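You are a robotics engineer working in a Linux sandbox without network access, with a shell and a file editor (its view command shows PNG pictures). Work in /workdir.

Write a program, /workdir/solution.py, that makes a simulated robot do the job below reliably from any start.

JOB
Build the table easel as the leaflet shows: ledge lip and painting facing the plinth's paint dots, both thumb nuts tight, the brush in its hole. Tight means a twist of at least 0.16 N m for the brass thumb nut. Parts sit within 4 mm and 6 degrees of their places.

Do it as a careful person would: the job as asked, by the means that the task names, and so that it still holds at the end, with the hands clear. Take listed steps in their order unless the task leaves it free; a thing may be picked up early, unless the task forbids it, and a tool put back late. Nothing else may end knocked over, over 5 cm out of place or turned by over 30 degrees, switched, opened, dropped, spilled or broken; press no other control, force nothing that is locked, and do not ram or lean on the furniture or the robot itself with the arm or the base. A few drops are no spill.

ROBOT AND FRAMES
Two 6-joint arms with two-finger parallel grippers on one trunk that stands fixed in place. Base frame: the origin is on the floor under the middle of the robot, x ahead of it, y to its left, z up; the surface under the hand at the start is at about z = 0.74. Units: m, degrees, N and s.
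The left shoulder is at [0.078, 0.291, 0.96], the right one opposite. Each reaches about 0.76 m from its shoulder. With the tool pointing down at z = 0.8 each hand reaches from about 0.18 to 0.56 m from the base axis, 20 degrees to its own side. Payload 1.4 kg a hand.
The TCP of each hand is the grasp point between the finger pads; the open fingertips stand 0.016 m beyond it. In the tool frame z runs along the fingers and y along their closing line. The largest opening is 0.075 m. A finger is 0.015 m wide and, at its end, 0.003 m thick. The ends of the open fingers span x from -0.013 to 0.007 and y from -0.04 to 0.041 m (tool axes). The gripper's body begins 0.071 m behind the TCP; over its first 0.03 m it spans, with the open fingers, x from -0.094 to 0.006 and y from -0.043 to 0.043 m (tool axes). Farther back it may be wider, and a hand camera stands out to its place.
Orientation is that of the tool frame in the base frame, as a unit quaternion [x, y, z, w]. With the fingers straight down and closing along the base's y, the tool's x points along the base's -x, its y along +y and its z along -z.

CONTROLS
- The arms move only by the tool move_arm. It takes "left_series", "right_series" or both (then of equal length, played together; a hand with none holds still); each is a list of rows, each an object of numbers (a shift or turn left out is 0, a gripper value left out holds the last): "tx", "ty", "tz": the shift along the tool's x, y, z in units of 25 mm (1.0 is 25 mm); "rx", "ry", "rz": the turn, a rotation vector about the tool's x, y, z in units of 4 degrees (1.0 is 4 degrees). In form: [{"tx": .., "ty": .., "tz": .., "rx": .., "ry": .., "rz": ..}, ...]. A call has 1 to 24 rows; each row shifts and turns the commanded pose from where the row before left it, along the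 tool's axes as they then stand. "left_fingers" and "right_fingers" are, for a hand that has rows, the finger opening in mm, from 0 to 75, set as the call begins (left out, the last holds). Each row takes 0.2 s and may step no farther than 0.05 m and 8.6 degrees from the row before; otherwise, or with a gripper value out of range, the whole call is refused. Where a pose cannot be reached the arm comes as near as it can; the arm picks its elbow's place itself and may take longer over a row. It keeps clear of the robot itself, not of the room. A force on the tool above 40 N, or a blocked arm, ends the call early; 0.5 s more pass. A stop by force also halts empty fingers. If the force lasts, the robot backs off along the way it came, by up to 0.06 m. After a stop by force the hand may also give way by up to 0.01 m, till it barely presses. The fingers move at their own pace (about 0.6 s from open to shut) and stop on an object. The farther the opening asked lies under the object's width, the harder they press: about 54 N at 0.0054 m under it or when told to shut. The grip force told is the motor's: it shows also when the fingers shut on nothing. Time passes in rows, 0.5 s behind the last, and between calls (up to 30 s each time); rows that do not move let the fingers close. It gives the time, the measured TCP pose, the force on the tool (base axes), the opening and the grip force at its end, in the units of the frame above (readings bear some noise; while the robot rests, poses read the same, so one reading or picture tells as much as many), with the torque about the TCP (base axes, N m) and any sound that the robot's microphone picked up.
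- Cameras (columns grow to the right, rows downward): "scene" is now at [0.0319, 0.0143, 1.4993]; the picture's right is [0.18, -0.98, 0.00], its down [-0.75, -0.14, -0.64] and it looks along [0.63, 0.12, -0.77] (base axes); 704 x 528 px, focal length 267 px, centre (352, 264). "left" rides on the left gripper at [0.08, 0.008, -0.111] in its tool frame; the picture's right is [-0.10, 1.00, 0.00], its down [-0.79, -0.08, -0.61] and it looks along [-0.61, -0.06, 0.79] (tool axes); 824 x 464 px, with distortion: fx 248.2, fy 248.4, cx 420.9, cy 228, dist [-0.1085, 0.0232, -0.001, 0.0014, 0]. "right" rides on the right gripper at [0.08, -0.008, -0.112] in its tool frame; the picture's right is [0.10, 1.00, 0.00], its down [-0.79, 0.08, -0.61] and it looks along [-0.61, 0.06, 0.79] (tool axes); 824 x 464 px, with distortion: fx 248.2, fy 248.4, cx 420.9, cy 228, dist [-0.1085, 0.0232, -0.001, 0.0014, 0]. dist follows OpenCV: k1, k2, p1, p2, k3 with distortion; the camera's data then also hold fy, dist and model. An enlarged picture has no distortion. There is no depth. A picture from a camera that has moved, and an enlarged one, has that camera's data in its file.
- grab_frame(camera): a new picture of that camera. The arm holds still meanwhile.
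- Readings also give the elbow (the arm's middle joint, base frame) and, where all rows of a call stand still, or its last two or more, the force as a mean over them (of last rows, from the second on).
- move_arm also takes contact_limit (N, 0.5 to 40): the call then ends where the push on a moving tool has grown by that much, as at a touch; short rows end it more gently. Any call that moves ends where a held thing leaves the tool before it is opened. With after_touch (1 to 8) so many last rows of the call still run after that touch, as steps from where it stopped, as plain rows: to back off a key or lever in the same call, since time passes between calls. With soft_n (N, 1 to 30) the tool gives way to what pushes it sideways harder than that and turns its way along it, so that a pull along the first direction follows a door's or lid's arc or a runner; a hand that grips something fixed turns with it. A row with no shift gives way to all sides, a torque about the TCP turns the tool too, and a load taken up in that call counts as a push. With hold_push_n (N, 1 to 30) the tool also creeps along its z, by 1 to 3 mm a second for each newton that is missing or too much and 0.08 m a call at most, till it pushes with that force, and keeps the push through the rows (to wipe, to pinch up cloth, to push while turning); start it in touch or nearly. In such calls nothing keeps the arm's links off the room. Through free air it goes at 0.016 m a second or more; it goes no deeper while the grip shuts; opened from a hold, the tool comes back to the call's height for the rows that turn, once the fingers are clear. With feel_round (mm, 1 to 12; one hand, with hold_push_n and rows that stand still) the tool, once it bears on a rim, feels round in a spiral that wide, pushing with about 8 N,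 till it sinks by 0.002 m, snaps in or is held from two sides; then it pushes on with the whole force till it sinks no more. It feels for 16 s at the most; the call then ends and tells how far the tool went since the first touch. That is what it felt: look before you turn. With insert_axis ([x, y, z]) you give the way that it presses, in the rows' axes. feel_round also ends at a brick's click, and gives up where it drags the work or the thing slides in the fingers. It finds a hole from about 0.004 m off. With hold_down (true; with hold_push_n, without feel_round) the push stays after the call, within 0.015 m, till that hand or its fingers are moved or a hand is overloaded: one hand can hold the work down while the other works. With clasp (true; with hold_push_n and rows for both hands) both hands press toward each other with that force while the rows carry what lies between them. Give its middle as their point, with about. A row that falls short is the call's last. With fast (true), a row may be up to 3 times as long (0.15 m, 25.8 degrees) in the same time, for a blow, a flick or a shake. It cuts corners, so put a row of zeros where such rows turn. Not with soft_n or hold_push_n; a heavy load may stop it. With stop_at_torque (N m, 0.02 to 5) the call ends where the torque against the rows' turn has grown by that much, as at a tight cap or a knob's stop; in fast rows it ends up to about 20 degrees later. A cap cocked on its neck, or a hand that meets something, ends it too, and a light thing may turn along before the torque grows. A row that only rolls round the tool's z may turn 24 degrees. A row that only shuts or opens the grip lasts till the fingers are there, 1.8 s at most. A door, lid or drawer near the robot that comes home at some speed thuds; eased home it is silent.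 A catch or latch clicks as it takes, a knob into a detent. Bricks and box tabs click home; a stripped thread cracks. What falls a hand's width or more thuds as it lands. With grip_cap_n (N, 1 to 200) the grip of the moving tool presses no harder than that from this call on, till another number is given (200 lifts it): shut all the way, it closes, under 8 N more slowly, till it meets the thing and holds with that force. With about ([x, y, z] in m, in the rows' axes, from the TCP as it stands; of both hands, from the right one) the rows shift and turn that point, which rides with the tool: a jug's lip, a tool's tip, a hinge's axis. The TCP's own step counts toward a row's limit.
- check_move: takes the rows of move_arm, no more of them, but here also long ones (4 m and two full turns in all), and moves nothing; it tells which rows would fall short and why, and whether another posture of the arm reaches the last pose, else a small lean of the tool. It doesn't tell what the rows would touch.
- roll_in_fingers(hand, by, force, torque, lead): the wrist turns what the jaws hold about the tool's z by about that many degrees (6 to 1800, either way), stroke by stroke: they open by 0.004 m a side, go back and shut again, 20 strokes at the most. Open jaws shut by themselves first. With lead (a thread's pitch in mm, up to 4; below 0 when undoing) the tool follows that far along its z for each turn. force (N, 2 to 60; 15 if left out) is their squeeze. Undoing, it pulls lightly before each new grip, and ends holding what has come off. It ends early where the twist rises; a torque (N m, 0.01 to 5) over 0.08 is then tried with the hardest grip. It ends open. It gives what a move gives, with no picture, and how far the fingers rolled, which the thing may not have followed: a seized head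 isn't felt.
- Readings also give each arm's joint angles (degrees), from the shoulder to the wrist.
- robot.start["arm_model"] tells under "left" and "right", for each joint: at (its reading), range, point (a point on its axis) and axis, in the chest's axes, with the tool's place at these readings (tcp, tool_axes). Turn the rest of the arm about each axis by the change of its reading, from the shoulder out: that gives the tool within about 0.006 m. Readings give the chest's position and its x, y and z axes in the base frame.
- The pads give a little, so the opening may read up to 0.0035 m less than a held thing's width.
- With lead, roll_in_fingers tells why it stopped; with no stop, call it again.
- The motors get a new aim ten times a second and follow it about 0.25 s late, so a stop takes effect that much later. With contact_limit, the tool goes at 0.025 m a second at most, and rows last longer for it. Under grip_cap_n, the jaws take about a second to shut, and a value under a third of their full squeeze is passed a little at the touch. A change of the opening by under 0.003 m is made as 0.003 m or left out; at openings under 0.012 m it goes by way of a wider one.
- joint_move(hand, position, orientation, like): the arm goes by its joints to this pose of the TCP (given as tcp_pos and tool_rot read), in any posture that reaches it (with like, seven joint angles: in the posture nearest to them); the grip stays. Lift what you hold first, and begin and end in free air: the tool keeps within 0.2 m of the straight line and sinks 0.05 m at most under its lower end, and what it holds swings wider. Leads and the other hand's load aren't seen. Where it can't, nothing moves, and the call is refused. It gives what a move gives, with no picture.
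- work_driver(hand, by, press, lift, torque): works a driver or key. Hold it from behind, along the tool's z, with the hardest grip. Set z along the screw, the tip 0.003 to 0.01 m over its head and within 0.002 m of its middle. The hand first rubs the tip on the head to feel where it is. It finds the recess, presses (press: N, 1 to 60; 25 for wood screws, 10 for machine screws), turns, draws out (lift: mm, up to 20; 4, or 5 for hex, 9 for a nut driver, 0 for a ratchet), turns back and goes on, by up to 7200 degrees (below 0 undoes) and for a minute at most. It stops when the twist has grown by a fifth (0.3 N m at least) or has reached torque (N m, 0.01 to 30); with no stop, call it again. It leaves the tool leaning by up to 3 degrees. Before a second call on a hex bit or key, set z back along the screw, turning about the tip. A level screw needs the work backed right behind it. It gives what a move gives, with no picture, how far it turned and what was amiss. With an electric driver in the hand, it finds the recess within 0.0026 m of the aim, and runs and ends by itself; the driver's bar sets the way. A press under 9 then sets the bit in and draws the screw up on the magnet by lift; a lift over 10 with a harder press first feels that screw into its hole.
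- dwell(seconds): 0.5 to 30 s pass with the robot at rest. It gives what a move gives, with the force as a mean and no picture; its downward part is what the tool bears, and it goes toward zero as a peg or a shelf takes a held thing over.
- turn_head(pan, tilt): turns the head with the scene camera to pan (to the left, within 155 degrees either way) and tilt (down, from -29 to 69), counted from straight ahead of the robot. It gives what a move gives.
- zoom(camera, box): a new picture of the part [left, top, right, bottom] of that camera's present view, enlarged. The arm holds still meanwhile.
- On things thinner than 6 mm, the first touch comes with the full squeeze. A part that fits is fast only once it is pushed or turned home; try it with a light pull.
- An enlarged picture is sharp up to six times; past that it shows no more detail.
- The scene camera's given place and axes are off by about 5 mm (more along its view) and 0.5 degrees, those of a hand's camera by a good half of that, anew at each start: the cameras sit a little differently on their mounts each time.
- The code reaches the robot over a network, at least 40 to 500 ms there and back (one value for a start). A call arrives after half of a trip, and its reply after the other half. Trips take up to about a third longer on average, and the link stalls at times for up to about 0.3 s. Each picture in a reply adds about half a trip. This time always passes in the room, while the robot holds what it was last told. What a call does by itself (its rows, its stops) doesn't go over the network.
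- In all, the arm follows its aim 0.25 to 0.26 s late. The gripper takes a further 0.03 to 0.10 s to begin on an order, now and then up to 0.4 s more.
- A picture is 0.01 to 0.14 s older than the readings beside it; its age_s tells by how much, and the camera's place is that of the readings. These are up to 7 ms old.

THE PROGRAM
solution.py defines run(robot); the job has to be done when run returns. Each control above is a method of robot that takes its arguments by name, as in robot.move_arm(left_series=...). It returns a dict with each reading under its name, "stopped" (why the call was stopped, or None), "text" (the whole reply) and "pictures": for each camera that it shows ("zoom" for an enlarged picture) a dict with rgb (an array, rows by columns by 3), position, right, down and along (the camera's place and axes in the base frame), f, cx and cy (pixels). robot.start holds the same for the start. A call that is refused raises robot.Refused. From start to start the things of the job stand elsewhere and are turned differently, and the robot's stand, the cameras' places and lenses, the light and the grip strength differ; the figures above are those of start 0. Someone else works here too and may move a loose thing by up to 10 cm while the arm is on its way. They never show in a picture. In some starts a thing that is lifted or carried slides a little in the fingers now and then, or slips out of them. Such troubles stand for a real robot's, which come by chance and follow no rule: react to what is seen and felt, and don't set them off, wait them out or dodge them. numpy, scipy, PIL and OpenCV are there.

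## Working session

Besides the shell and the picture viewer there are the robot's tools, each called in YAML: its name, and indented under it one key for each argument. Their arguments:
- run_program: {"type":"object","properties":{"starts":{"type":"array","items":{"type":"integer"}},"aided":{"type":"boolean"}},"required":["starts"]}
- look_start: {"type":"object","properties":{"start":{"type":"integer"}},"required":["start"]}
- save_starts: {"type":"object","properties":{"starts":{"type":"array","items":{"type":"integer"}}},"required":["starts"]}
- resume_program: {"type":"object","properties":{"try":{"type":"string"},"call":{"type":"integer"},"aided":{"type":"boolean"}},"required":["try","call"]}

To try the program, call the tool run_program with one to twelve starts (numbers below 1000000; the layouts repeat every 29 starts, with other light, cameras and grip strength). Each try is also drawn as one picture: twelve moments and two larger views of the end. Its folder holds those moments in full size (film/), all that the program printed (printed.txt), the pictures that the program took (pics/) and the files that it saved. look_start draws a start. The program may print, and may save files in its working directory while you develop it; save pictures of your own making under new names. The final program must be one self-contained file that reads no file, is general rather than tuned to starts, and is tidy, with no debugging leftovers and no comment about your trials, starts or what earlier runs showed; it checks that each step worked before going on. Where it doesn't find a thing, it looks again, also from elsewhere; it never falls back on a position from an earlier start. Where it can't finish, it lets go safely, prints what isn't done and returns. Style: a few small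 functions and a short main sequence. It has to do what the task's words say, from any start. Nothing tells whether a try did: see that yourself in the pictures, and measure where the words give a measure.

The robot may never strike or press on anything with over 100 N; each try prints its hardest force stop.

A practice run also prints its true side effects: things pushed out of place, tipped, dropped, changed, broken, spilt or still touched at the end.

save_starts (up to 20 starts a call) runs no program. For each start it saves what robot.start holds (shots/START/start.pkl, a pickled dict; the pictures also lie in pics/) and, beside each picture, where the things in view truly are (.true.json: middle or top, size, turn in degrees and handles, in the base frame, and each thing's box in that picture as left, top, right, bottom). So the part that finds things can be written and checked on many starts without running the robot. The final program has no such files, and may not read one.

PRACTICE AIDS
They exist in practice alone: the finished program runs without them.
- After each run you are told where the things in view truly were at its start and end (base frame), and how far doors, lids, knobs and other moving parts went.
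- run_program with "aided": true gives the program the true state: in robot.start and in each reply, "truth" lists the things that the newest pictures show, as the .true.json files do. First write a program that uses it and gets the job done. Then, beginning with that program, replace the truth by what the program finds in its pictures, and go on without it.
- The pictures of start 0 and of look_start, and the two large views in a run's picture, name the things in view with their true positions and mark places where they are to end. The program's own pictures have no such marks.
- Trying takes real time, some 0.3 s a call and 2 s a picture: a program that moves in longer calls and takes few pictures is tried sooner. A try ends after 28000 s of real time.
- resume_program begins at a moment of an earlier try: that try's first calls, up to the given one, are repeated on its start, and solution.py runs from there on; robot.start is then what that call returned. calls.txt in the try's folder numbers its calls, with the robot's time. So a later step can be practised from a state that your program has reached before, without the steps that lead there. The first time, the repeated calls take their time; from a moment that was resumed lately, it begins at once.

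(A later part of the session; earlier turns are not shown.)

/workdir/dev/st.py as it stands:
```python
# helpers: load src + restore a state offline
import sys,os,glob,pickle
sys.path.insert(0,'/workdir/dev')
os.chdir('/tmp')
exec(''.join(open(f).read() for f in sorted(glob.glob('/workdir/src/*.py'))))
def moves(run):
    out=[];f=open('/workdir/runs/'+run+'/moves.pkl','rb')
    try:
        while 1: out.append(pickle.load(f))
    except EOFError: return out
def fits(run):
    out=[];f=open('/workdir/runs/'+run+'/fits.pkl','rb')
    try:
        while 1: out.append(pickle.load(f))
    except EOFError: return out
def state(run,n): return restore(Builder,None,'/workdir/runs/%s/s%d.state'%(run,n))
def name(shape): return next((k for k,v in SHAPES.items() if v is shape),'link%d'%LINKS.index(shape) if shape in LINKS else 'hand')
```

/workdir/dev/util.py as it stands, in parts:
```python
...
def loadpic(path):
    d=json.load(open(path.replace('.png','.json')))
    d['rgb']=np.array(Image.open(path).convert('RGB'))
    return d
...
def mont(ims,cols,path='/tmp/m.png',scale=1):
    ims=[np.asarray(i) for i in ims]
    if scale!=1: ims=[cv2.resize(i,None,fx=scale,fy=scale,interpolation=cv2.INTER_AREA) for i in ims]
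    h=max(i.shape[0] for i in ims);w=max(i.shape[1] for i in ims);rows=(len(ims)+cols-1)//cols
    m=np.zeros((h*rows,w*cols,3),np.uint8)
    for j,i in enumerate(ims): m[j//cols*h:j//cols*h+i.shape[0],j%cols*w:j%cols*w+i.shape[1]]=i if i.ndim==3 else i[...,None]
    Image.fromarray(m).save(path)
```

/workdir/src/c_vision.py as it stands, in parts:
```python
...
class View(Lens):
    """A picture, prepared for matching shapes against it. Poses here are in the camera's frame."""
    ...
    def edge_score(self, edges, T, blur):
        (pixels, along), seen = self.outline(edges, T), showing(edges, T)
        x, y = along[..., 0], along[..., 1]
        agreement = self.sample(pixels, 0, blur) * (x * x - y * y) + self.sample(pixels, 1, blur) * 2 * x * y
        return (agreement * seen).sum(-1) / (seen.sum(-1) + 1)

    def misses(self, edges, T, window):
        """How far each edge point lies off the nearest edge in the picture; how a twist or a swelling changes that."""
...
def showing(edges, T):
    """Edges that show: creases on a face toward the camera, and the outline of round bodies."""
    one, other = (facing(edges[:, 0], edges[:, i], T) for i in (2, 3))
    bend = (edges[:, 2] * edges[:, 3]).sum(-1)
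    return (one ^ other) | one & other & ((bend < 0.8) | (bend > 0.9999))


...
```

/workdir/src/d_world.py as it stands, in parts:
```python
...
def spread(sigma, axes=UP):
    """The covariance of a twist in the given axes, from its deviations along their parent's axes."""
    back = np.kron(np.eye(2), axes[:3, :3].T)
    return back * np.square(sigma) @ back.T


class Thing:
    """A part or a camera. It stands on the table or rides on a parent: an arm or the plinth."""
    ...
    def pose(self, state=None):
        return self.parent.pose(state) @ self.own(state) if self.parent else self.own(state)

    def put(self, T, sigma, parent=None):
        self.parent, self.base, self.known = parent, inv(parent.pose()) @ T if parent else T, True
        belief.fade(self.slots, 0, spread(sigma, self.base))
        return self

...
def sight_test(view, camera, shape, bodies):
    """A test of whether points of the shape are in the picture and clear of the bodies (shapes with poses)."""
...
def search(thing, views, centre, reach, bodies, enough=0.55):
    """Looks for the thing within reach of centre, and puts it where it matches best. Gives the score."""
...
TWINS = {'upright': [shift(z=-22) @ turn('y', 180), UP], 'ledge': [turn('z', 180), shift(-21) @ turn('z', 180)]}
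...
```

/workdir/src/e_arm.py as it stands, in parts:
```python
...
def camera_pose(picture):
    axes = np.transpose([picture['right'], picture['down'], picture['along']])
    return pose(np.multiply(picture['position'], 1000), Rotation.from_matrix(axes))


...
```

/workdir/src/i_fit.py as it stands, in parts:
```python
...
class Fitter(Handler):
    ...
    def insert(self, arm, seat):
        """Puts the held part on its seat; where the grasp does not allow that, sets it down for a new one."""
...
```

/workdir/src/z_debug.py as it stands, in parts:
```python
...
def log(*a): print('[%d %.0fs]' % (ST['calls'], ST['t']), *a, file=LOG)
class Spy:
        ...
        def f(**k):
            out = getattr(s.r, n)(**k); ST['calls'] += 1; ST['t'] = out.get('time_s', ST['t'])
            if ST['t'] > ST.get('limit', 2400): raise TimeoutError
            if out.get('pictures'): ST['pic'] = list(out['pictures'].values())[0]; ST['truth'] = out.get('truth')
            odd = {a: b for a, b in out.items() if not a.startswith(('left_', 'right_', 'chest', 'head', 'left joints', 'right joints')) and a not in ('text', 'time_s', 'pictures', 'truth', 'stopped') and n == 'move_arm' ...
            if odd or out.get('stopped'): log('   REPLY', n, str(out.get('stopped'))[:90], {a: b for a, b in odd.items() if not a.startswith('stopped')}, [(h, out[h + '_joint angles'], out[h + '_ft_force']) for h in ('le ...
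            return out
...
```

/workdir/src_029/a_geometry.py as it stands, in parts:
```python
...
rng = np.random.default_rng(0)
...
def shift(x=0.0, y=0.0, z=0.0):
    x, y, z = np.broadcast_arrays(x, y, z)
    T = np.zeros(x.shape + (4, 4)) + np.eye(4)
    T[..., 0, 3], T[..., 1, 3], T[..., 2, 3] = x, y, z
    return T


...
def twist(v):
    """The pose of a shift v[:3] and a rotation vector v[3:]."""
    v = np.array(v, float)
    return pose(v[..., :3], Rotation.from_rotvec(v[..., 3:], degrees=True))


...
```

run_program:
  starts: [18,9,35,7,17,19,2,13,8,1,10,12]

```text
start 18: the program ran to its end; ended at 43 s after 20 calls; force stops 0; side effects: none; picture: runs/037_start18/film.png
truly, at the start (base frame, m): easel upright middle [0.275, -0.208, 0.764], turned -93.0 degrees; square spacer middle [0.348, -0.062, 0.756], turned -112.0 degrees; easel upright middle [0.335, -0.214, 0.764], turned -93.0 degrees; square spacer middle [0.387, -0.213, 0.76], turned 9.0 degrees; easel ledge middle [0.258, 0.384, 0.766], turned 98.0 degrees; painted canvas middle [0.486, 0.395, 0.798], turned -90.0 degrees; grooved clamp bar middle [0.34, 0.395, 0.764], turned -90.0 degrees; top rail middle [0.41, 0.395, 0.761], turned -90.0 degrees; chubby brush middle [0.469, -0.284, 0.815], turned -95.0 degrees; brass thumb nut middle [0.218, -0.022, 0.747], turned 80.0 degrees; brass thumb nut middle [0.573, -0.213, 0.747], turned 56.0 degrees; easel plinth middle [0.375, 0.095, 0.753], turned -90.0 degrees; upright board middle [0.355, -0.213, 0.755], turned -95.0 degrees; ledge board middle [0.355, 0.395, 0.751], turned -90.0 degrees; easel leaflet middle [0.694, 0.101, 0.873], turned -94.0 degrees
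truly, at the end (base frame, m): easel upright middle [0.275, -0.208, 0.764], turned -93.0 degrees; square spacer middle [0.348, -0.062, 0.756], turned -112.0 degrees; easel upright middle [0.335, -0.214, 0.764], turned -93.0 degrees; square spacer middle [0.387, -0.213, 0.76], turned 9.0 degrees; easel ledge middle [0.258, 0.384, 0.766], turned 98.0 degrees; painted canvas middle [0.486, 0.395, 0.798], turned -90.0 degrees; grooved clamp bar middle [0.34, 0.395, 0.764], turned -90.0 degrees; top rail middle [0.41, 0.395, 0.761], turned -90.0 degrees; chubby brush middle [0.469, -0.284, 0.815], turned -95.0 degrees; brass thumb nut middle [0.218, -0.022, 0.747], turned 80.0 degrees; brass thumb nut middle [0.573, -0.213, 0.747], turned 56.0 degrees; ledge board middle [0.355, 0.395, 0.751], turned -90.0 degrees; upright board middle [0.355, -0.213, 0.755], turned -95.0 degrees
The easel is built.
0 troubles

start 9: the program ran to its end; ended at 43 s after 22 calls; force stops 0; side effects: none; picture: runs/037_start9/film.png
truly, at the start (base frame, m): easel upright middle [0.275, -0.158, 0.764], turned -87.0 degrees; square spacer middle [0.409, 0.001, 0.752], turned -2.0 degrees; easel upright middle [0.335, -0.158, 0.764], turned -87.0 degrees; square spacer middle [0.381, -0.183, 0.76], turned -169.0 degrees; easel ledge middle [0.254, 0.429, 0.766], turned -88.0 degrees; painted canvas middle [0.481, 0.437, 0.798], turned -88.0 degrees; grooved clamp bar middle [0.335, 0.432, 0.764], turned -88.0 degrees; top rail middle [0.405, 0.434, 0.761], turned -88.0 degrees; chubby brush middle [0.475, -0.215, 0.815], turned -90.0 degrees; brass thumb nut middle [0.644, -0.085, 0.747], turned -77.0 degrees; brass thumb nut middle [0.551, -0.198, 0.747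], turned -165.0 degrees; easel plinth middle [0.375, 0.145, 0.753], turned -90.0 degrees; upright board middle [0.355, -0.155, 0.755], turned -90.0 degrees; ledge board middle [0.35, 0.432, 0.751], turned -88.0 degrees; easel leaflet middle [0.688, 0.195, 0.873], turned -91.0 degrees
truly, at the end (base frame, m): easel upright middle [0.275, -0.158, 0.764], turned -87.0 degrees; square spacer middle [0.409, 0.001, 0.752], turned -2.0 degrees; easel upright middle [0.335, -0.158, 0.764], turned -87.0 degrees; square spacer middle [0.381, -0.183, 0.76], turned -169.0 degrees; easel ledge middle [0.254, 0.429, 0.766], turned -88.0 degrees; painted canvas middle [0.481, 0.437, 0.798], turned -88.0 degrees; grooved clamp bar middle [0.335, 0.432, 0.764], turned -88.0 degrees; top rail middle [0.405, 0.434, 0.761], turned -88.0 degrees; chubby brush middle [0.475, -0.215, 0.815], turned -90.0 degrees; brass thumb nut middle [0.644, -0.085, 0.747], turned -77.0 degrees; brass thumb nut middle [0.551, -0.198, 0.747], turned -165.0 degrees; ledge board middle [0.35, 0.432, 0.751], turned -88.0 degrees; upright board middle [0.355, -0.155, 0.755], turned -90.0 degrees
The easel is built.
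0 troubles

start 35: the program ran to its end; ended at 30 s after 20 calls; force stops 0; side effects: none; picture: runs/037_start35/film.png
truly, at the start (base frame, m): easel upright middle [0.325, -0.208, 0.764], turned -101.0 degrees; square spacer middle [0.623, -0.35, 0.752], turned 97.0 degrees; easel upright middle [0.385, -0.208, 0.764], turned -101.0 degrees; square spacer middle [0.429, -0.21, 0.76], turned 51.0 degrees; easel ledge middle [0.3, 0.382, 0.766], turned -94.0 degrees; painted canvas middle [0.526, 0.366, 0.798], turned -94.0 degrees; grooved clamp bar middle [0.367, 0.389, 0.764], turned 85.0 degrees; top rail middle [0.45, 0.371, 0.761], turned -94.0 degrees; chubby brush middle [0.525, -0.265, 0.815], turned -90.0 degrees; brass thumb nut middle [0.554, -0.032, 0.747], turned 63.0 degrees; brass thumb nut middle [0.572, -0.283, 0.752], turned -97.0 degrees; easel plinth middle [0.425, 0.095, 0.753], turned -90.0 degrees; ledge board middle [0.395, 0.375, 0.751], turned -94.0 degrees; upright board middle [0.405, -0.205, 0.755], turned -90.0 degrees
truly, at the end (base frame, m): easel upright middle [0.325, -0.208, 0.764], turned -101.0 degrees; square spacer middle [0.623, -0.35, 0.752], turned 97.0 degrees; easel upright middle [0.385, -0.208, 0.764], turned -101.0 degrees; square spacer middle [0.429, -0.21, 0.76], turned 51.0 degrees; easel ledge middle [0.3, 0.382, 0.766], turned -94.0 degrees; painted canvas middle [0.526, 0.366, 0.798], turned -94.0 degrees; grooved clamp bar middle [0.367, 0.389, 0.764], turned 85.0 degrees; top rail middle [0.45, 0.371, 0.761], turned -94.0 degrees; chubby brush middle [0.525, -0.265, 0.815], turned -90.0 degrees; brass thumb nut middle [0.554, -0.032, 0.747], turned 63.0 degrees; brass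 thumb nut middle [0.572, -0.283, 0.752], turned -97.0 degrees; ledge board middle [0.395, 0.375, 0.751], turned -94.0 degrees; upright board middle [0.405, -0.205, 0.755], turned -90.0 degrees
The easel is built.
0 troubles

start 7: the program ran to its end; ended at 32 s after 20 calls; force stops 0; side effects: none; picture: runs/037_start7/film.png
truly, at the start (base frame, m): easel upright middle [0.425, -0.208, 0.764], turned -105.0 degrees; square spacer middle [0.339, -0.014, 0.752], turned 54.0 degrees; easel upright middle [0.485, -0.208, 0.764], turned -105.0 degrees; square spacer middle [0.55, -0.19, 0.76], turned 132.0 degrees; easel ledge middle [0.4, 0.444, 0.766], turned -102.0 degrees; painted canvas middle [0.634, 0.378, 0.798], turned -92.0 degrees; grooved clamp bar middle [0.488, 0.383, 0.764], turned -92.0 degrees; top rail middle [0.558, 0.381, 0.761], turned -92.0 degrees; chubby brush middle [0.625, -0.265, 0.815], turned -90.0 degrees; brass thumb nut middle [0.506, -0.066, 0.749], turned 67.0 degrees; brass thumb nut middle [0.674, -0.282, 0.749], turned -78.0 degrees; easel plinth middle [0.525, 0.095, 0.753], turned -90.0 degrees; ledge board middle [0.503, 0.382, 0.751], turned -92.0 degrees; upright board middle [0.505, -0.205, 0.755], turned -90.0 degrees
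truly, at the end (base frame, m): easel upright middle [0.425, -0.208, 0.764], turned -105.0 degrees; square spacer middle [0.339, -0.014, 0.752], turned 54.0 degrees; easel upright middle [0.485, -0.208, 0.764], turned -105.0 degrees; square spacer middle [0.55, -0.19, 0.76], turned 132.0 degrees; easel ledge middle [0.4, 0.444, 0.766], turned -102.0 degrees; painted canvas middle [0.634, 0.378, 0.798], turned -92.0 degrees; grooved clamp bar middle [0.488, 0.383, 0.764], turned -92.0 degrees; top rail middle [0.558, 0.381, 0.761], turned -92.0 degrees; chubby brush middle [0.625, -0.265, 0.815], turned -90.0 degrees; brass thumb nut middle [0.506, -0.066, 0.749], turned 67.0 degrees; brass thumb nut middle [0.674, -0.282, 0.749], turned -78.0 degrees; ledge board middle [0.503, 0.382, 0.751], turned -92.0 degrees; upright board middle [0.505, -0.205, 0.755], turned -90.0 degrees
The easel is built.
0 troubles

start 17: the program ran to its end; ended at 33 s after 20 calls; force stops 0; side effects: none; picture: runs/037_start17/film.png
truly, at the start (base frame, m): easel upright middle [0.275, -0.308, 0.764], turned -52.0 degrees; square spacer middle [0.494, -0.124, 0.752], turned 53.0 degrees; easel upright middle [0.335, -0.308, 0.764], turned -52.0 degrees; square spacer middle [0.39, -0.277, 0.76], turned 98.0 degrees; easel ledge middle [0.253, 0.33, 0.766], turned -101.0 degrees; painted canvas middle [0.476, 0.287, 0.798], turned -101.0 degrees; grooved clamp bar middle [0.333, 0.315, 0.764], turned -101.0 degrees; top rail middle [0.401, 0.302, 0.761], turned -101.0 degrees; chubby brush middle [0.475, -0.365, 0.815], turned -90.0 degrees; brass thumb nut middle [0.231, -0.299, 0.755], turned -178.0 degrees; brass thumb nut middle [0.574, -0.314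, 0.747], turned -37.0 degrees; ledge board middle [0.347, 0.312, 0.751], turned -101.0 degrees; upright board middle [0.355, -0.305, 0.755], turned -90.0 degrees; easel plinth middle [0.375, -0.005, 0.753], turned -90.0 degrees
truly, at the end (base frame, m): easel upright middle [0.275, -0.308, 0.764], turned -52.0 degrees; square spacer middle [0.494, -0.124, 0.752], turned 53.0 degrees; easel upright middle [0.335, -0.308, 0.764], turned -52.0 degrees; square spacer middle [0.39, -0.277, 0.76], turned 98.0 degrees; easel ledge middle [0.253, 0.33, 0.766], turned -101.0 degrees; painted canvas middle [0.476, 0.287, 0.798], turned -101.0 degrees; grooved clamp bar middle [0.333, 0.315, 0.764], turned -101.0 degrees; top rail middle [0.401, 0.302, 0.761], turned -101.0 degrees; chubby brush middle [0.475, -0.365, 0.815], turned -90.0 degrees; brass thumb nut middle [0.231, -0.299, 0.755], turned -178.0 degrees; brass thumb nut middle [0.574, -0.314, 0.747], turned -37.0 degrees; upright board middle [0.355, -0.305, 0.755], turned -90.0 degrees; ledge board middle [0.347, 0.312, 0.751], turned -101.0 degrees
The easel is built.
0 troubles

start 19: the program ran to its end; ended at 37 s after 20 calls; force stops 0; side effects: none; picture: runs/037_start19/film.png
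truly, at the start (base frame, m): easel upright middle [0.275, -0.258, 0.764], turned -113.0 degrees; square spacer middle [0.189, 0.117, 0.752], turned 76.0 degrees; easel upright middle [0.335, -0.258, 0.764], turned -113.0 degrees; square spacer middle [0.405, -0.275, 0.76], turned -90.0 degrees; easel ledge middle [0.257, 0.37, 0.766], turned -94.0 degrees; painted canvas middle [0.483, 0.354, 0.798], turned -94.0 degrees; grooved clamp bar middle [0.337, 0.364, 0.764], turned -94.0 degrees; top rail middle [0.407, 0.359, 0.761], turned -94.0 degrees; chubby brush middle [0.475, -0.315, 0.815], turned -90.0 degrees; brass thumb nut middle [0.524, -0.356, 0.749], turned -57.0 degrees; brass thumb nut middle [0.571, -0.29, 0.747], turned 21.0 degrees; easel plinth middle [0.375, 0.045, 0.753], turned -90.0 degrees; ledge board middle [0.352, 0.363, 0.751], turned -94.0 degrees; upright board middle [0.355, -0.255, 0.755], turned -90.0 degrees; easel leaflet middle [0.664, 0.035, 0.873], turned -87.0 degrees
truly, at the end (base frame, m): easel upright middle [0.275, -0.258, 0.764], turned -113.0 degrees; square spacer middle [0.189, 0.117, 0.752], turned 76.0 degrees; easel upright middle [0.335, -0.258, 0.764], turned -113.0 degrees; square spacer middle [0.405, -0.275, 0.76], turned -90.0 degrees; easel ledge middle [0.257, 0.37, 0.766], turned -94.0 degrees; painted canvas middle [0.483, 0.354, 0.798], turned -94.0 degrees; grooved clamp bar middle [0.337, 0.364, 0.764], turned -94.0 degrees; top rail middle [0.407, 0.359, 0.761], turned -94.0 degrees; chubby brush middle [0.475, -0.315, 0.815], turned -90.0 degrees; brass thumb nut middle [0.524, -0.356, 0.749], turned -57.0 degrees; brass thumb nut middle [0.571, -0.29, 0.747], turned 21.0 degrees; upright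 board middle [0.355, -0.255, 0.755], turned -90.0 degrees; ledge board middle [0.352, 0.363, 0.751], turned -94.0 degrees
The easel is built.
0 troubles

start 2: the program ran to its end; ended at 41 s after 20 calls; force stops 0; side effects: none; picture: runs/037_start2/film.png
truly, at the start (base frame, m): easel upright middle [0.332, -0.239, 0.764], turned -111.0 degrees; square spacer middle [0.256, -0.261, 0.76], turned 0.0 degrees; easel upright middle [0.392, -0.234, 0.764], turned -111.0 degrees; square spacer middle [0.435, -0.259, 0.76], turned -177.0 degrees; easel ledge middle [0.306, 0.421, 0.766], turned -93.0 degrees; painted canvas middle [0.533, 0.41, 0.798], turned -93.0 degrees; grooved clamp bar middle [0.387, 0.417, 0.764], turned -93.0 degrees; top rail middle [0.457, 0.414, 0.761], turned -93.0 degrees; chubby brush middle [0.537, -0.278, 0.815], turned -85.0 degrees; brass thumb nut middle [0.764, -0.216, 0.747], turned -43.0 degrees; brass thumb nut middle [0.529, -0.198, 0.755], turned -85.0 degrees; ledge board middle [0.402, 0.417, 0.751], turned -93.0 degrees; upright board middle [0.412, -0.229, 0.755], turned -85.0 degrees
truly, at the end (base frame, m): easel upright middle [0.332, -0.239, 0.764], turned -111.0 degrees; square spacer middle [0.256, -0.261, 0.76], turned 0.0 degrees; easel upright middle [0.392, -0.234, 0.764], turned -111.0 degrees; square spacer middle [0.435, -0.259, 0.76], turned -177.0 degrees; easel ledge middle [0.306, 0.421, 0.766], turned -93.0 degrees; painted canvas middle [0.533, 0.41, 0.798], turned -93.0 degrees; grooved clamp bar middle [0.387, 0.417, 0.764], turned -93.0 degrees; top rail middle [0.457, 0.414, 0.761], turned -93.0 degrees; chubby brush middle [0.537, -0.278, 0.815], turned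 -85.0 degrees; brass thumb nut middle [0.764, -0.216, 0.747], turned -43.0 degrees; brass thumb nut middle [0.529, -0.198, 0.755], turned -85.0 degrees; ledge board middle [0.402, 0.417, 0.751], turned -93.0 degrees; upright board middle [0.412, -0.229, 0.755], turned -85.0 degrees
The easel is built.
0 troubles

start 13: the program ran to its end; ended at 44 s after 21 calls; force stops 0; side effects: none; picture: runs/037_start13/film.png
truly, at the start (base frame, m): easel upright middle [0.425, -0.258, 0.764], turned -128.0 degrees; square spacer middle [0.547, -0.116, 0.758], turned -101.0 degrees; easel upright middle [0.485, -0.258, 0.764], turned -128.0 degrees; square spacer middle [0.537, -0.292, 0.76], turned -161.0 degrees; easel ledge middle [0.398, 0.353, 0.766], turned -94.0 degrees; painted canvas middle [0.625, 0.336, 0.798], turned -94.0 degrees; grooved clamp bar middle [0.482, 0.331, 0.764], turned 76.0 degrees; top rail middle [0.549, 0.342, 0.761], turned -94.0 degrees; chubby brush middle [0.625, -0.315, 0.815], turned -90.0 degrees; brass thumb nut middle [0.662, -0.144, 0.755], turned -52.0 degrees; brass thumb nut middle [0.642, -0.225, 0.755], turned 158.0 degrees; easel plinth middle [0.525, 0.045, 0.753], turned -90.0 degrees; ledge board middle [0.494, 0.346, 0.751], turned -94.0 degrees; upright board middle [0.505, -0.255, 0.755], turned -90.0 degrees
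truly, at the end (base frame, m): easel upright middle [0.425, -0.258, 0.764], turned -128.0 degrees; square spacer middle [0.547, -0.116, 0.758], turned -101.0 degrees; easel upright middle [0.485, -0.258, 0.764], turned -128.0 degrees; square spacer middle [0.537, -0.292, 0.76], turned -161.0 degrees; easel ledge middle [0.398, 0.353, 0.766], turned -94.0 degrees; painted canvas middle [0.625, 0.336, 0.798], turned -94.0 degrees; grooved clamp bar middle [0.482, 0.331, 0.764], turned 76.0 degrees; top rail middle [0.549, 0.342, 0.761], turned -94.0 degrees; chubby brush middle [0.625, -0.315, 0.815], turned -90.0 degrees; brass thumb nut middle [0.662, -0.144, 0.755], turned -52.0 degrees; brass thumb nut middle [0.642, -0.225, 0.755], turned 158.0 degrees; upright board middle [0.505, -0.255, 0.755], turned -90.0 degrees
The easel is built.
0 troubles

start 8: the program ran to its end; ended at 32 s after 20 calls; force stops 0; side effects: none; picture: runs/037_start8/film.png
truly, at the start (base frame, m): easel upright middle [0.375, -0.308, 0.764], turned -95.0 degrees; square spacer middle [0.747, -0.324, 0.752], turned 150.0 degrees; easel upright middle [0.435, -0.308, 0.764], turned -95.0 degrees; square spacer middle [0.505, -0.325, 0.76], turned -90.0 degrees; easel ledge middle [0.355, 0.312, 0.766], turned -102.0 degrees; painted canvas middle [0.577, 0.264, 0.798], turned -102.0 degrees; grooved clamp bar middle [0.446, 0.322, 0.764], turned 70.0 degrees; top rail middle [0.503, 0.28, 0.761], turned -102.0 degrees; chubby brush middle [0.575, -0.365, 0.815], turned -90.0 degrees; brass thumb nut middle [0.547, -0.169, 0.752], turned 171.0 degrees; brass thumb nut middle [0.667, -0.345, 0.747], turned 128.0 degrees; upright board middle [0.455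, -0.305, 0.755], turned -90.0 degrees; easel plinth middle [0.475, -0.005, 0.753], turned -90.0 degrees; ledge board middle [0.449, 0.292, 0.751], turned -102.0 degrees
truly, at the end (base frame, m): easel upright middle [0.375, -0.308, 0.764], turned -95.0 degrees; square spacer middle [0.747, -0.324, 0.752], turned 150.0 degrees; easel upright middle [0.435, -0.308, 0.764], turned -95.0 degrees; square spacer middle [0.505, -0.325, 0.76], turned -90.0 degrees; easel ledge middle [0.355, 0.312, 0.766], turned -102.0 degrees; painted canvas middle [0.577, 0.264, 0.798], turned -102.0 degrees; grooved clamp bar middle [0.446, 0.322, 0.764], turned 70.0 degrees; top rail middle [0.503, 0.28, 0.761], turned -102.0 degrees; chubby brush middle [0.575, -0.365, 0.815], turned -90.0 degrees; brass thumb nut middle [0.547, -0.169, 0.752], turned 171.0 degrees; brass thumb nut middle [0.667, -0.345, 0.747], turned 128.0 degrees; upright board middle [0.455, -0.305, 0.755], turned -90.0 degrees; ledge board middle [0.449, 0.292, 0.751], turned -102.0 degrees
The easel is built.
0 troubles

start 1: the program ran to its end; ended at 41 s after 22 calls; force stops 0; side effects: none; picture: runs/037_start1/film.png
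truly, at the start (base frame, m): easel upright middle [0.375, -0.308, 0.764], turned -89.0 degrees; square spacer middle [0.353, -0.036, 0.752], turned 79.0 degrees; easel upright middle [0.435, -0.308, 0.764], turned -89.0 degrees; square spacer middle [0.505, -0.325, 0.76], turned -90.0 degrees; easel ledge middle [0.349, 0.312, 0.766], turned -93.0 degrees; painted canvas middle [0.575, 0.3, 0.798], turned -93.0 degrees; grooved clamp bar middle [0.43, 0.308, 0.764], turned -93.0 degrees; top rail middle [0.499, 0.304, 0.761], turned -93.0 degrees; chubby brush middle [0.575, -0.365, 0.815], turned -90.0 degrees; brass thumb nut middle [0.455, -0.151, 0.747], turned 18.0 degrees; brass thumb nut middle [0.662, -0.326, 0.747], turned 98.0 degrees; easel plinth middle [0.475, -0.005, 0.753], turned -90.0 degrees; ledge board middle [0.445, 0.307, 0.751], turned -93.0 degrees; upright board middle [0.455, -0.305, 0.755], turned -90.0 degrees
truly, at the end (base frame, m): easel upright middle [0.375, -0.308, 0.764], turned -89.0 degrees; square spacer middle [0.353, -0.036, 0.752], turned 79.0 degrees; easel upright middle [0.435, -0.308, 0.764], turned -89.0 degrees; square spacer middle [0.505, -0.325, 0.76], turned -90.0 degrees; easel ledge middle [0.349, 0.312, 0.766], turned -93.0 degrees; painted canvas middle [0.575, 0.3, 0.798], turned -93.0 degrees; grooved clamp bar middle [0.43, 0.308, 0.764], turned -93.0 degrees; top rail middle [0.499, 0.304, 0.761], turned -93.0 degrees; chubby brush middle [0.575, -0.365, 0.815], turned -90.0 degrees; brass thumb nut middle [0.455, -0.151, 0.747], turned 18.0 degrees; brass thumb nut middle [0.662, -0.326, 0.747], turned 98.0 degrees; upright board middle [0.455, -0.305, 0.755], turned -90.0 degrees
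The easel is built.
0 troubles

start 10: the program ran to its end; ended at 36 s after 20 calls; force stops 0; side effects: none; picture: runs/037_start10/film.png
truly, at the start (base frame, m): easel upright middle [0.316, -0.267, 0.764], turned -86.0 degrees; square spacer middle [0.248, -0.007, 0.752], turned -177.0 degrees; easel upright middle [0.376, -0.266, 0.764], turned -86.0 degrees; square spacer middle [0.419, -0.231, 0.76], turned 112.0 degrees; easel ledge middle [0.312, 0.367, 0.766], turned 95.0 degrees; painted canvas middle [0.525, 0.348, 0.798], turned -87.0 degrees; grooved clamp bar middle [0.379, 0.341, 0.764], turned -87.0 degrees; top rail middle [0.449, 0.344, 0.761], turned -87.0 degrees; chubby brush middle [0.517, -0.321, 0.815], turned -89.0 degrees; brass thumb nut middle [0.541, -0.085, 0.747], turned 38.0 degrees; brass thumb nut middle [0.598, -0.272, 0.747], turned 132.0 degrees; ledge board middle [0.394, 0.342, 0.751], turned -87.0 degrees; upright board middle [0.396, -0.263, 0.755], turned -89.0 degrees
truly, at the end (base frame, m): easel upright middle [0.316, -0.267, 0.764], turned -86.0 degrees; square spacer middle [0.248, -0.007, 0.752], turned -177.0 degrees; easel upright middle [0.376, -0.266, 0.764], turned -86.0 degrees; square spacer middle [0.419, -0.231, 0.76], turned 112.0 degrees; easel ledge middle [0.312, 0.367, 0.766], turned 95.0 degrees; painted canvas middle [0.525, 0.348, 0.798], turned -87.0 degrees; grooved clamp bar middle [0.379, 0.341, 0.764], turned -87.0 degrees; top rail middle [0.449, 0.344, 0.761], turned -87.0 degrees; chubby brush middle [0.517, -0.321, 0.815], turned -89.0 degrees; brass thumb nut middle [0.541, -0.085, 0.747], turned 38.0 degrees; brass thumb nut middle [0.598, -0.272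, 0.747], turned 132.0 degrees; ledge board middle [0.394, 0.342, 0.751], turned -87.0 degrees; upright board middle [0.396, -0.263, 0.755], turned -89.0 degrees
The easel is built.
0 troubles

start 12: the program ran to its end; ended at 40 s after 20 calls; force stops 0; side effects: none; picture: runs/037_start12/film.png
truly, at the start (base frame, m): easel upright middle [0.323, -0.213, 0.764], turned -46.0 degrees; square spacer middle [0.556, -0.317, 0.76], turned 84.0 degrees; easel upright middle [0.382, -0.216, 0.764], turned -46.0 degrees; square spacer middle [0.423, -0.253, 0.76], turned -150.0 degrees; easel ledge middle [0.299, 0.388, 0.766], turned -89.0 degrees; painted canvas middle [0.525, 0.394, 0.798], turned -89.0 degrees; grooved clamp bar middle [0.38, 0.39, 0.764], turned -89.0 degrees; top rail middle [0.449, 0.392, 0.761], turned -89.0 degrees; chubby brush middle [0.52, -0.279, 0.815], turned -92.0 degrees; brass thumb nut middle [0.249, -0.197, 0.755], turned 131.0 degrees; brass thumb nut middle [0.612, -0.209, 0.747], turned -39.0 degrees; ledge board middle [0.395, 0.391, 0.751], turned -89.0 degrees; upright board middle [0.403, -0.214, 0.755], turned -92.0 degrees; easel plinth middle [0.425, 0.095, 0.753], turned -90.0 degrees
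truly, at the end (base frame, m): easel upright middle [0.323, -0.213, 0.764], turned -46.0 degrees; square spacer middle [0.556, -0.317, 0.76], turned 84.0 degrees; easel upright middle [0.382, -0.216, 0.764], turned -46.0 degrees; square spacer middle [0.423, -0.253, 0.76], turned -150.0 degrees; easel ledge middle [0.299, 0.388, 0.766], turned -89.0 degrees; painted canvas middle [0.525, 0.394, 0.798], turned -89.0 degrees; grooved clamp bar middle [0.38, 0.39, 0.764], turned -89.0 degrees; top rail middle [0.449, 0.392, 0.761], turned -89.0 degrees; chubby brush middle [0.52, -0.279, 0.815], turned -92.0 degrees; brass thumb nut middle [0.249, -0.197, 0.755], turned 131.0 degrees; brass thumb nut middle [0.612, -0.209, 0.747], turned -39.0 degrees; upright board middle [0.403, -0.214, 0.755], turned -92.0 degrees; ledge board middle [0.395, 0.391, 0.751], turned -89.0 degrees
The easel is built.
0 troubles
```

```bash
cd /workdir; cat > dev/sv.py <<'E'
import sys,glob,re
import numpy as np
from scipy.spatial.transform import Rotation as R
for d in sorted(glob.glob('/workdir/runs/%s_start*'%sys.argv[1]),key=lambda d:int(d.split('start')[-1])):
    L=[l for l in open(d+'/log.txt')];L=L[:next((i for i,l in enumerate(L) if 'STEP 1' in l),len(L))]
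    out=[];prev=None
    for l in L:
        m=re.search(r'search ([a-z ]+) scene v(\d+) ([\d.]+) (.*)',l)
        if not m: continue
        k=m[1][:2];v=None if m[4]=='None' else np.array(m[4].strip('[]').split(),float)
        if m[2]=='1': out.append(' %s %s'%(k,m[3][2:]));prev=v
        else:
            z=R.from_rotvec(v[3:],degrees=True).as_matrix()[:,2]
            out.append('>%s'%m[3][2:]+('(%d,%d,%d t%d)'%(*v[:3],np.degrees(np.arccos(z[2]))) if k in('nu','sp') else '%+d'%round(z[1]) if k=='up' else '')+('*%d'%np.linalg.norm(v[:3]-prev[:3]) if np.linalg.norm(v[:3]-prev[:3])>5 else ''))
    print(d.split('start')[-1],''.join(out))
E
python3 dev/sv.py 037
```

```text
1  pl 97>93 ca 84>80 br 70>67 cl 97>00 le 79>61 le 52>61 le 60>47 ra 87>93 up 82>83-1 up 77>85-1*5 sp 00>00(499,-325,759 t0) sp 94>94(347,-36,752 t0) nu 82>95(448,-151,747 t0) nu 78>81(656,-326,747 t0)
2  pl 99>92 ca 89>85 br 72>68 cl 94>98 le 83>65 ra 96>96 up 76>79-1 up 76>89-1*6 sp 96>97(438,-260,759 t0) sp 92>92(258,-262,760 t0) nu 83>77(526,-197,763 t0) nu 80>85(768,-216,747 t0)
7  pl 97>95 ca 85>80 br 64>66 cl 94>99 le 80>85 ra 90>97 up 78>79-1*5 up 78>77-1 sp 95>99(553,-187,759 t0) sp 90>85(340,-11,752 t0) nu 83>86(508,-63,747 t11) nu 60>43(775,-22,747 t35) nu 31
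8  pl 98>97 ca 83>85 br 79>67 cl 95>93 le 84>85 ra 97>95 up 83>87-1 up 81>83-1 sp 00>00(502,-320,759 t0) sp 92>92(744,-318,751 t0) nu 87>87(663,-340,747 t0) nu 89>85(543,-164,751 t51)
9  pl 99>87 ca 91>86 br 76>68 cl 96>97 le 83>73 ra 96>95 up 75>82-1 up 68>56+1 up 66>61-1 up 73>71-1 sp 99>92(377,-176,760 t0) sp 95>91(404,7,752 t0) nu 86>86(548,-191,747 t0) nu 91>85(637,-77,751 t49)*5
10  pl 99>90 ca 90>80 br 74>66 cl 96>98 le 83>70 ra 94>98 up 78>84-1*59 up 78>82-1 sp 94>96(415,-233,759 t0) sp 93>81(244,-9,752 t0) nu 89>88(537,-87,747 t2) nu 83>82(594,-274,747 t0)
12  pl 99>95 ca 93>84 br 72>70 cl 96>99 le 82>67 ra 98>96 up 77>89-1*5 up 75>75+1*15 sp 99>99(428,-250,759 t0) sp 88>92(562,-314,760 t0) nu 89>80(254,-195,756 t0) nu 81>85(618,-205,747 t1)
13  pl 99>88 ca 90>87 br 77>72 cl 97>90 le 82>83 ra 96>95 up 81>92-1*58 up 68>45+1 up 80>81-1 sp 98>00(536,-301,759 t0) sp 97>96(550,-126,752 t21) nu 88>67(660,-153,758 t8) nu 88>81(641,-234,755 t1)
17  pl 94>79 ca 84>85 br 71>68 cl 97>92 le 92>75 ra 94>96 up 81>80-1*5 up 78>80-1 sp 93>99(397,-269,759 t0) sp 91>86(500,-116,751 t0) nu 81>80(236,-290,759 t1) nu 80>82(580,-306,747 t0)
18  pl 99>91 ca 85>80 br 75>70 cl 96>96 le 83>72 ra 98>95 up 76>89-1 up 74>88-1*7 sp 99>98(391,-202,760 t0) sp 92>85(351,-52,752 t16) nu 88>76(576,-200,747 t0) nu 87>76(222,-13,752 t32)*5
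19  pl 97>85 ca 86>89 br 74>66 cl 98>98 le 82>73 ra 97>97 up 77>78-1*60 up 77>78-1 sp 00>99(406,-276,760 t0) sp 82>81(192,117,752 t1) nu 86>84(571,-292,747 t0) nu 51>50(574,-80,751 t52) nu 50
35  pl 99>88 ca 91>84 br 76>69 cl 97>94 le 84>73 ra 97>95 up 80>90-1*62 up 83>93-1 sp 93>96(626,-348,752 t0) sp 00>91(431,-208,760 t0) nu 89>88(556,-29,747 t0) nu 58>66(575,-281,751 t52)*17
```

```bash
cd /workdir; grep "search upright\|search ledge" runs/037_start12/log.txt runs/037_start9/log.txt runs/037_start1/log.txt | cut -c1-130; cd dev; python3 - <<'E'
from util import *
ims=[Image.open('/workdir/runs/037_start%s/v%03d.jpg'%a) for a in (('12',14),('9',14),('9',15),('1',11))]
mont(ims,2,scale=1.0)
E
```

```text
runs/037_start12/log.txt:[12 7s]   search ledge scene v1 0.82 [310.7 390.4 763.5 -0.2 3.8 1.7]
runs/037_start12/log.txt:[13 7s]   search ledge scene v11 0.67 [309.7 388.9 765.2 -0.6 4.7 1.6]
runs/037_start12/log.txt:[14 7s]   search upright scene v1 0.77 [388.8 -210.5 763.8 90.1 -1.6 -1.5]
runs/037_start12/log.txt:[15 7s]   search upright scene v13 0.89 [390.1 -215.6 762.3 90.9 -1.3 -1.1]
runs/037_start12/log.txt:[15 7s]   search upright scene v1 0.75 [328.7 -208.0 763.7 90.1 -1.7 -1.5]
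runs/037_start12/log.txt:[16 7s]   search upright scene v14 0.75 [330.8 -192.4 761.7 1.4 125.1 127.8]
runs/037_start9/log.txt:[12 7s]   search ledge scene v1 0.83 [259.2 434.7 763.5 -0.2 4.1 2.3]
runs/037_start9/log.txt:[13 7s]   search ledge scene v11 0.73 [258.4 433.3 765.0 -0.4 4.3 2.2]
runs/037_start9/log.txt:[14 7s]   search upright scene v1 0.75 [332.8 -151.8 763.6 90.1 0.2 0.4]
runs/037_start9/log.txt:[15 7s]   search upright scene v13 0.82 [334.4 -155.4 761.5 91.0 0.5 0.9]
runs/037_start9/log.txt:[15 7s]   search upright scene v1 0.68 [438.8 145.0 748.1 0.3 -127.1 -127.1]
runs/037_start9/log.txt:[16 7s]   search upright scene v14 0.56 [438.8 145.0 748.1 0.3 -127.1 -127.1]
runs/037_start9/log.txt:[16 7s]   search upright scene v1 0.66 [347.8 122.1 774.1 90.0 -1.9 -1.9]
runs/037_start9/log.txt:[17 7s]   search upright scene v15 0.61 [347.8 122.1 774.1 90.0 -1.9 -1.9]
runs/037_start9/log.txt:[17 7s]   search upright scene v1 0.73 [272.5 -149.6 763.7 90.1 0.2 0.3]
runs/037_start9/log.txt:[18 7s]   search upright scene v16 0.71 [272.3 -153.3 763.5 90.2 0.2 0.3]
runs/037_start1/log.txt:[12 7s]   search ledge scene v1 0.79 [353.3 311.0 763.4 -0.0 3.8 -3.2]
runs/037_start1/log.txt:[13 7s]   search ledge scene v11 0.61 [353.3 311.0 763.4 -0.0 3.8 -3.2]
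runs/037_start1/log.txt:[13 7s]   search ledge scene v1 0.52 [393.1 305.0 779.0 9.3 2.8 175.3]
runs/037_start1/log.txt:[14 7s]   search ledge scene v12 0.61 [393.1 305.0 779.0 9.3 2.8 175.3]
runs/037_start1/log.txt:[14 7s]   search ledge scene v1 0.60 [484.9 -5.6 773.7 2.7 0.6 -1.2]
runs/037_start1/log.txt:[15 7s]   search ledge scene v13 0.47 [484.9 -5.6 773.7 2.7 0.6 -1.2]
runs/037_start1/log.txt:[16 7s]   search upright scene v1 0.82 [369.3 -305.0 763.8 90.1 -0.1 0.1]
runs/037_start1/log.txt:[17 7s]   search upright scene v15 0.83 [369.1 -309.2 763.6 90.3 -0.0 0.3]
runs/037_start1/log.txt:[17 7s]   search upright scene v1 0.77 [429.6 -305.3 763.7 90.2 0.0 0.2]
runs/037_start1/log.txt:[18 7s]   search upright scene v16 0.85 [430.9 -310.9 762.5 91.2 0.5 0.8]
```

View /tmp/m.png

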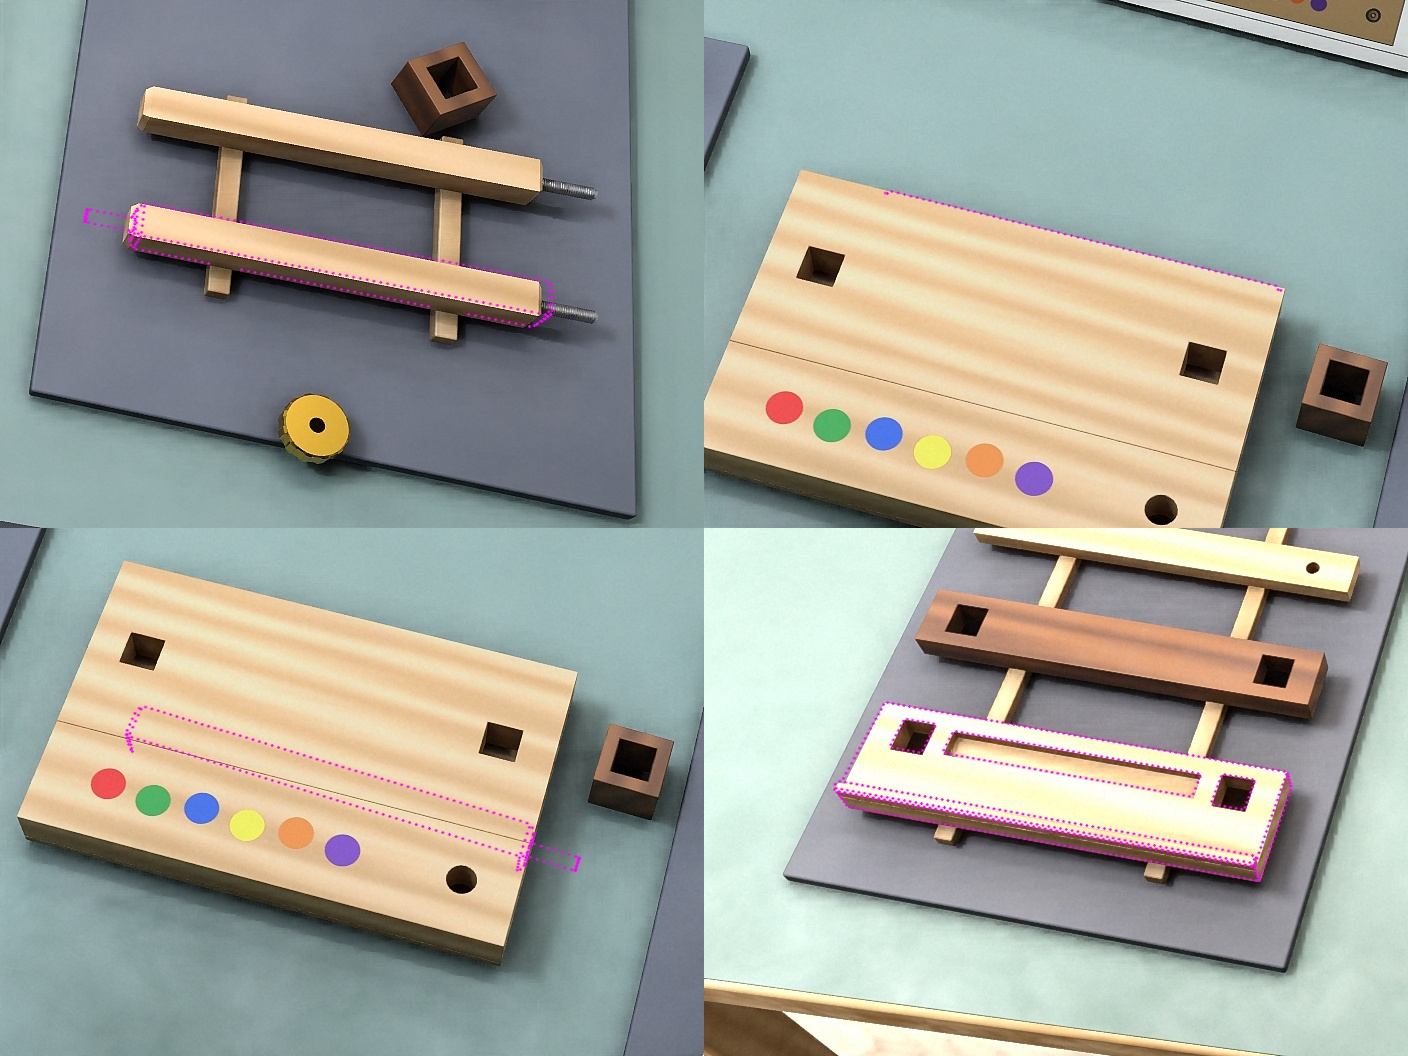

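```bash
cd /workdir/dev; export OMP_NUM_THREADS=1 OPENBLAS_NUM_THREADS=1; cat > /tmp/nz.py <<'E'
import sys; sys.path.insert(0,'/workdir/dev')
from st import *
from util import loadpic
def files(run): return [f for f in sorted(glob.glob('/workdir/runs/%s/pics/*.png'%run)) if not f.split('/')[-1].startswith('000')]
for run,nos in [('037_start9',(1,14,15)),('037_start12',(1,14)),('037_start1',(1,11)),('037_start13',(1,14)),('033_start17',(20,40,60,80,100)),('033_start2',(20,40,60,80,100))]:
    F=files(run)
    for no in nos:
        p=loadpic(F[no-1]);v=View(p,None);lab=v.lab
        # random straight segments
        n=3000;pix=rng.uniform([10,10],v.size-10,(n,2));a=rng.uniform(0,6.3,n);along=np.c_[np.cos(a),np.sin(a)];across=along[:,::-1]*[1,-1];steps=np.arange(-2.5,2.6,.5);prof=0
        for side in(-1,0,1): prof=prof+cv2.remap(lab,np.float32((pix+side*along)[:,None]+steps[:,None]*across[:,None]),None,cv2.INTER_CUBIC)/3
        c=norm(prof[:,2:]-prof[:,:-2],axis=-1);b,h,af=c[:,:-2],c[:,1:-1],c[:,2:];pk=(h*(h>=b)*(h>af))[:,2:5].max(1)
        print(run,no,F[no-1].split('/')[-1],'f %d'%p['f'],'median %.2f q25 %.2f'%(np.median(c),np.quantile(c,.25)),'hit rate at 2.5/4/6/10:',*['%.2f'%(pk>t).mean() for t in(2.5,4,6,10)])
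E
python3 /tmp/nz.py
```

```text
037_start9 1 004_zoom.png f 565 median 0.64 q25 0.39 hit rate at 2.5/4/6/10: 0.08 0.06 0.05 0.03
037_start9 14 019_zoom.png f 1911 median 0.70 q25 0.41 hit rate at 2.5/4/6/10: 0.05 0.03 0.02 0.02
037_start9 15 020_zoom.png f 1792 median 0.72 q25 0.42 hit rate at 2.5/4/6/10: 0.06 0.03 0.02 0.02
037_start12 1 004_zoom.png f 624 median 0.53 q25 0.31 hit rate at 2.5/4/6/10: 0.09 0.07 0.05 0.03
037_start12 14 020_zoom.png f 1697 median 0.56 q25 0.33 hit rate at 2.5/4/6/10: 0.07 0.04 0.03 0.02
037_start1 1 004_zoom.png f 626 median 0.81 q25 0.46 hit rate at 2.5/4/6/10: 0.10 0.07 0.05 0.03
037_start1 11 014_zoom.png f 1586 median 0.89 q25 0.48 hit rate at 2.5/4/6/10: 0.11 0.07 0.05 0.03
037_start13 1 004_zoom.png f 607 median 0.80 q25 0.45 hit rate at 2.5/4/6/10: 0.11 0.08 0.06 0.04
037_start13 14 020_zoom.png f 2024 median 0.75 q25 0.43 hit rate at 2.5/4/6/10: 0.07 0.03 0.02 0.02
033_start17 20 061_right.png f 248 median 1.13 q25 0.64 hit rate at 2.5/4/6/10: 0.13 0.08 0.05 0.03
033_start17 40 119_zoom.png f 723 median 0.55 q25 0.30 hit rate at 2.5/4/6/10: 0.05 0.04 0.03 0.02
033_start17 60 180_right.png f 248 median 1.03 q25 0.62 hit rate at 2.5/4/6/10: 0.10 0.05 0.04 0.03
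033_start17 80 230_zoom.png f 333 median 1.07 q25 0.63 hit rate at 2.5/4/6/10: 0.13 0.09 0.07 0.05
033_start17 100 306_zoom.png f 537 median 0.56 q25 0.30 hit rate at 2.5/4/6/10: 0.08 0.06 0.04 0.03
033_start2 20 062_right.png f 248 median 1.17 q25 0.69 hit rate at 2.5/4/6/10: 0.14 0.08 0.05 0.03
033_start2 40 139_zoom.png f 247 median 1.12 q25 0.66 hit rate at 2.5/4/6/10: 0.13 0.08 0.06 0.03
033_start2 60 195_zoom.png f 645 median 1.03 q25 0.61 hit rate at 2.5/4/6/10: 0.10 0.06 0.04 0.03
033_start2 80 244_zoom.png f 1696 median 0.64 q25 0.35 hit rate at 2.5/4/6/10: 0.06 0.03 0.02 0.02
033_start2 100 301_zoom.png f 538 median 1.03 q25 0.62 hit rate at 2.5/4/6/10: 0.11 0.06 0.05 0.04
```

```bash
cd /workdir/dev; export OMP_NUM_THREADS=1 OPENBLAS_NUM_THREADS=1; cat > /tmp/up.py <<'E'
import sys; sys.path.insert(0,'/workdir/dev')
from st import *
from util import loadpic
def files(run): return [f for f in sorted(glob.glob('/workdir/runs/%s/pics/*.png'%run)) if not f.split('/')[-1].startswith('000')]
run='037_start12';p=loadpic(files(run)[13]);cam=Thing('scene').put(camera_pose(p),np.zeros(6));v=View(p,cam)
t=Thing('upright');T0=twist([330.8,-192.4,761.7,1.4,125.1,127.8]);C=cam.pose()
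S=_sg
# find camera offset by a wide fit
for nm,T in (('flip',T0),('true',T0@TWINS['upright'][0])):
  for dz in (-12,-8,-4,0,4,8,12):
    sc,seen,_=S(v,t,inv(C)@T@shift(z=dz),spread([4,4,4,.7,.7,3],T),[])
    e=t.shape.edges[showing(t.shape.edges,seen)];e=e[sight_test(v,cam,t.shape,[])(seen,e[:,0])];m=abs(v.misses(e,seen,1.5)[0])<.8
    stud=e[:,4,0]==2;ends=~stud&(abs(e[:,1,2])<.9)
    print(nm,dz,'%.2f'%sc,(C@seen)[:3,3],'long %.2f(%d) ends %.2f(%d) stud %.2f(%d)'%(m[~stud&~ends].mean(),(~stud&~ends).sum(),m[ends].mean(),ends.sum(),m[stud].mean(),stud.sum()),'agree stud %.2f'%v.edge_score(e[stud],seen,0))
E
python3 /tmp/up.py
```

```text
Traceback (most recent call last):
  File "/tmp/up.py", line 7, in <module>
    S=_sg
      ^^^
NameError: name '_sg' is not defined
```

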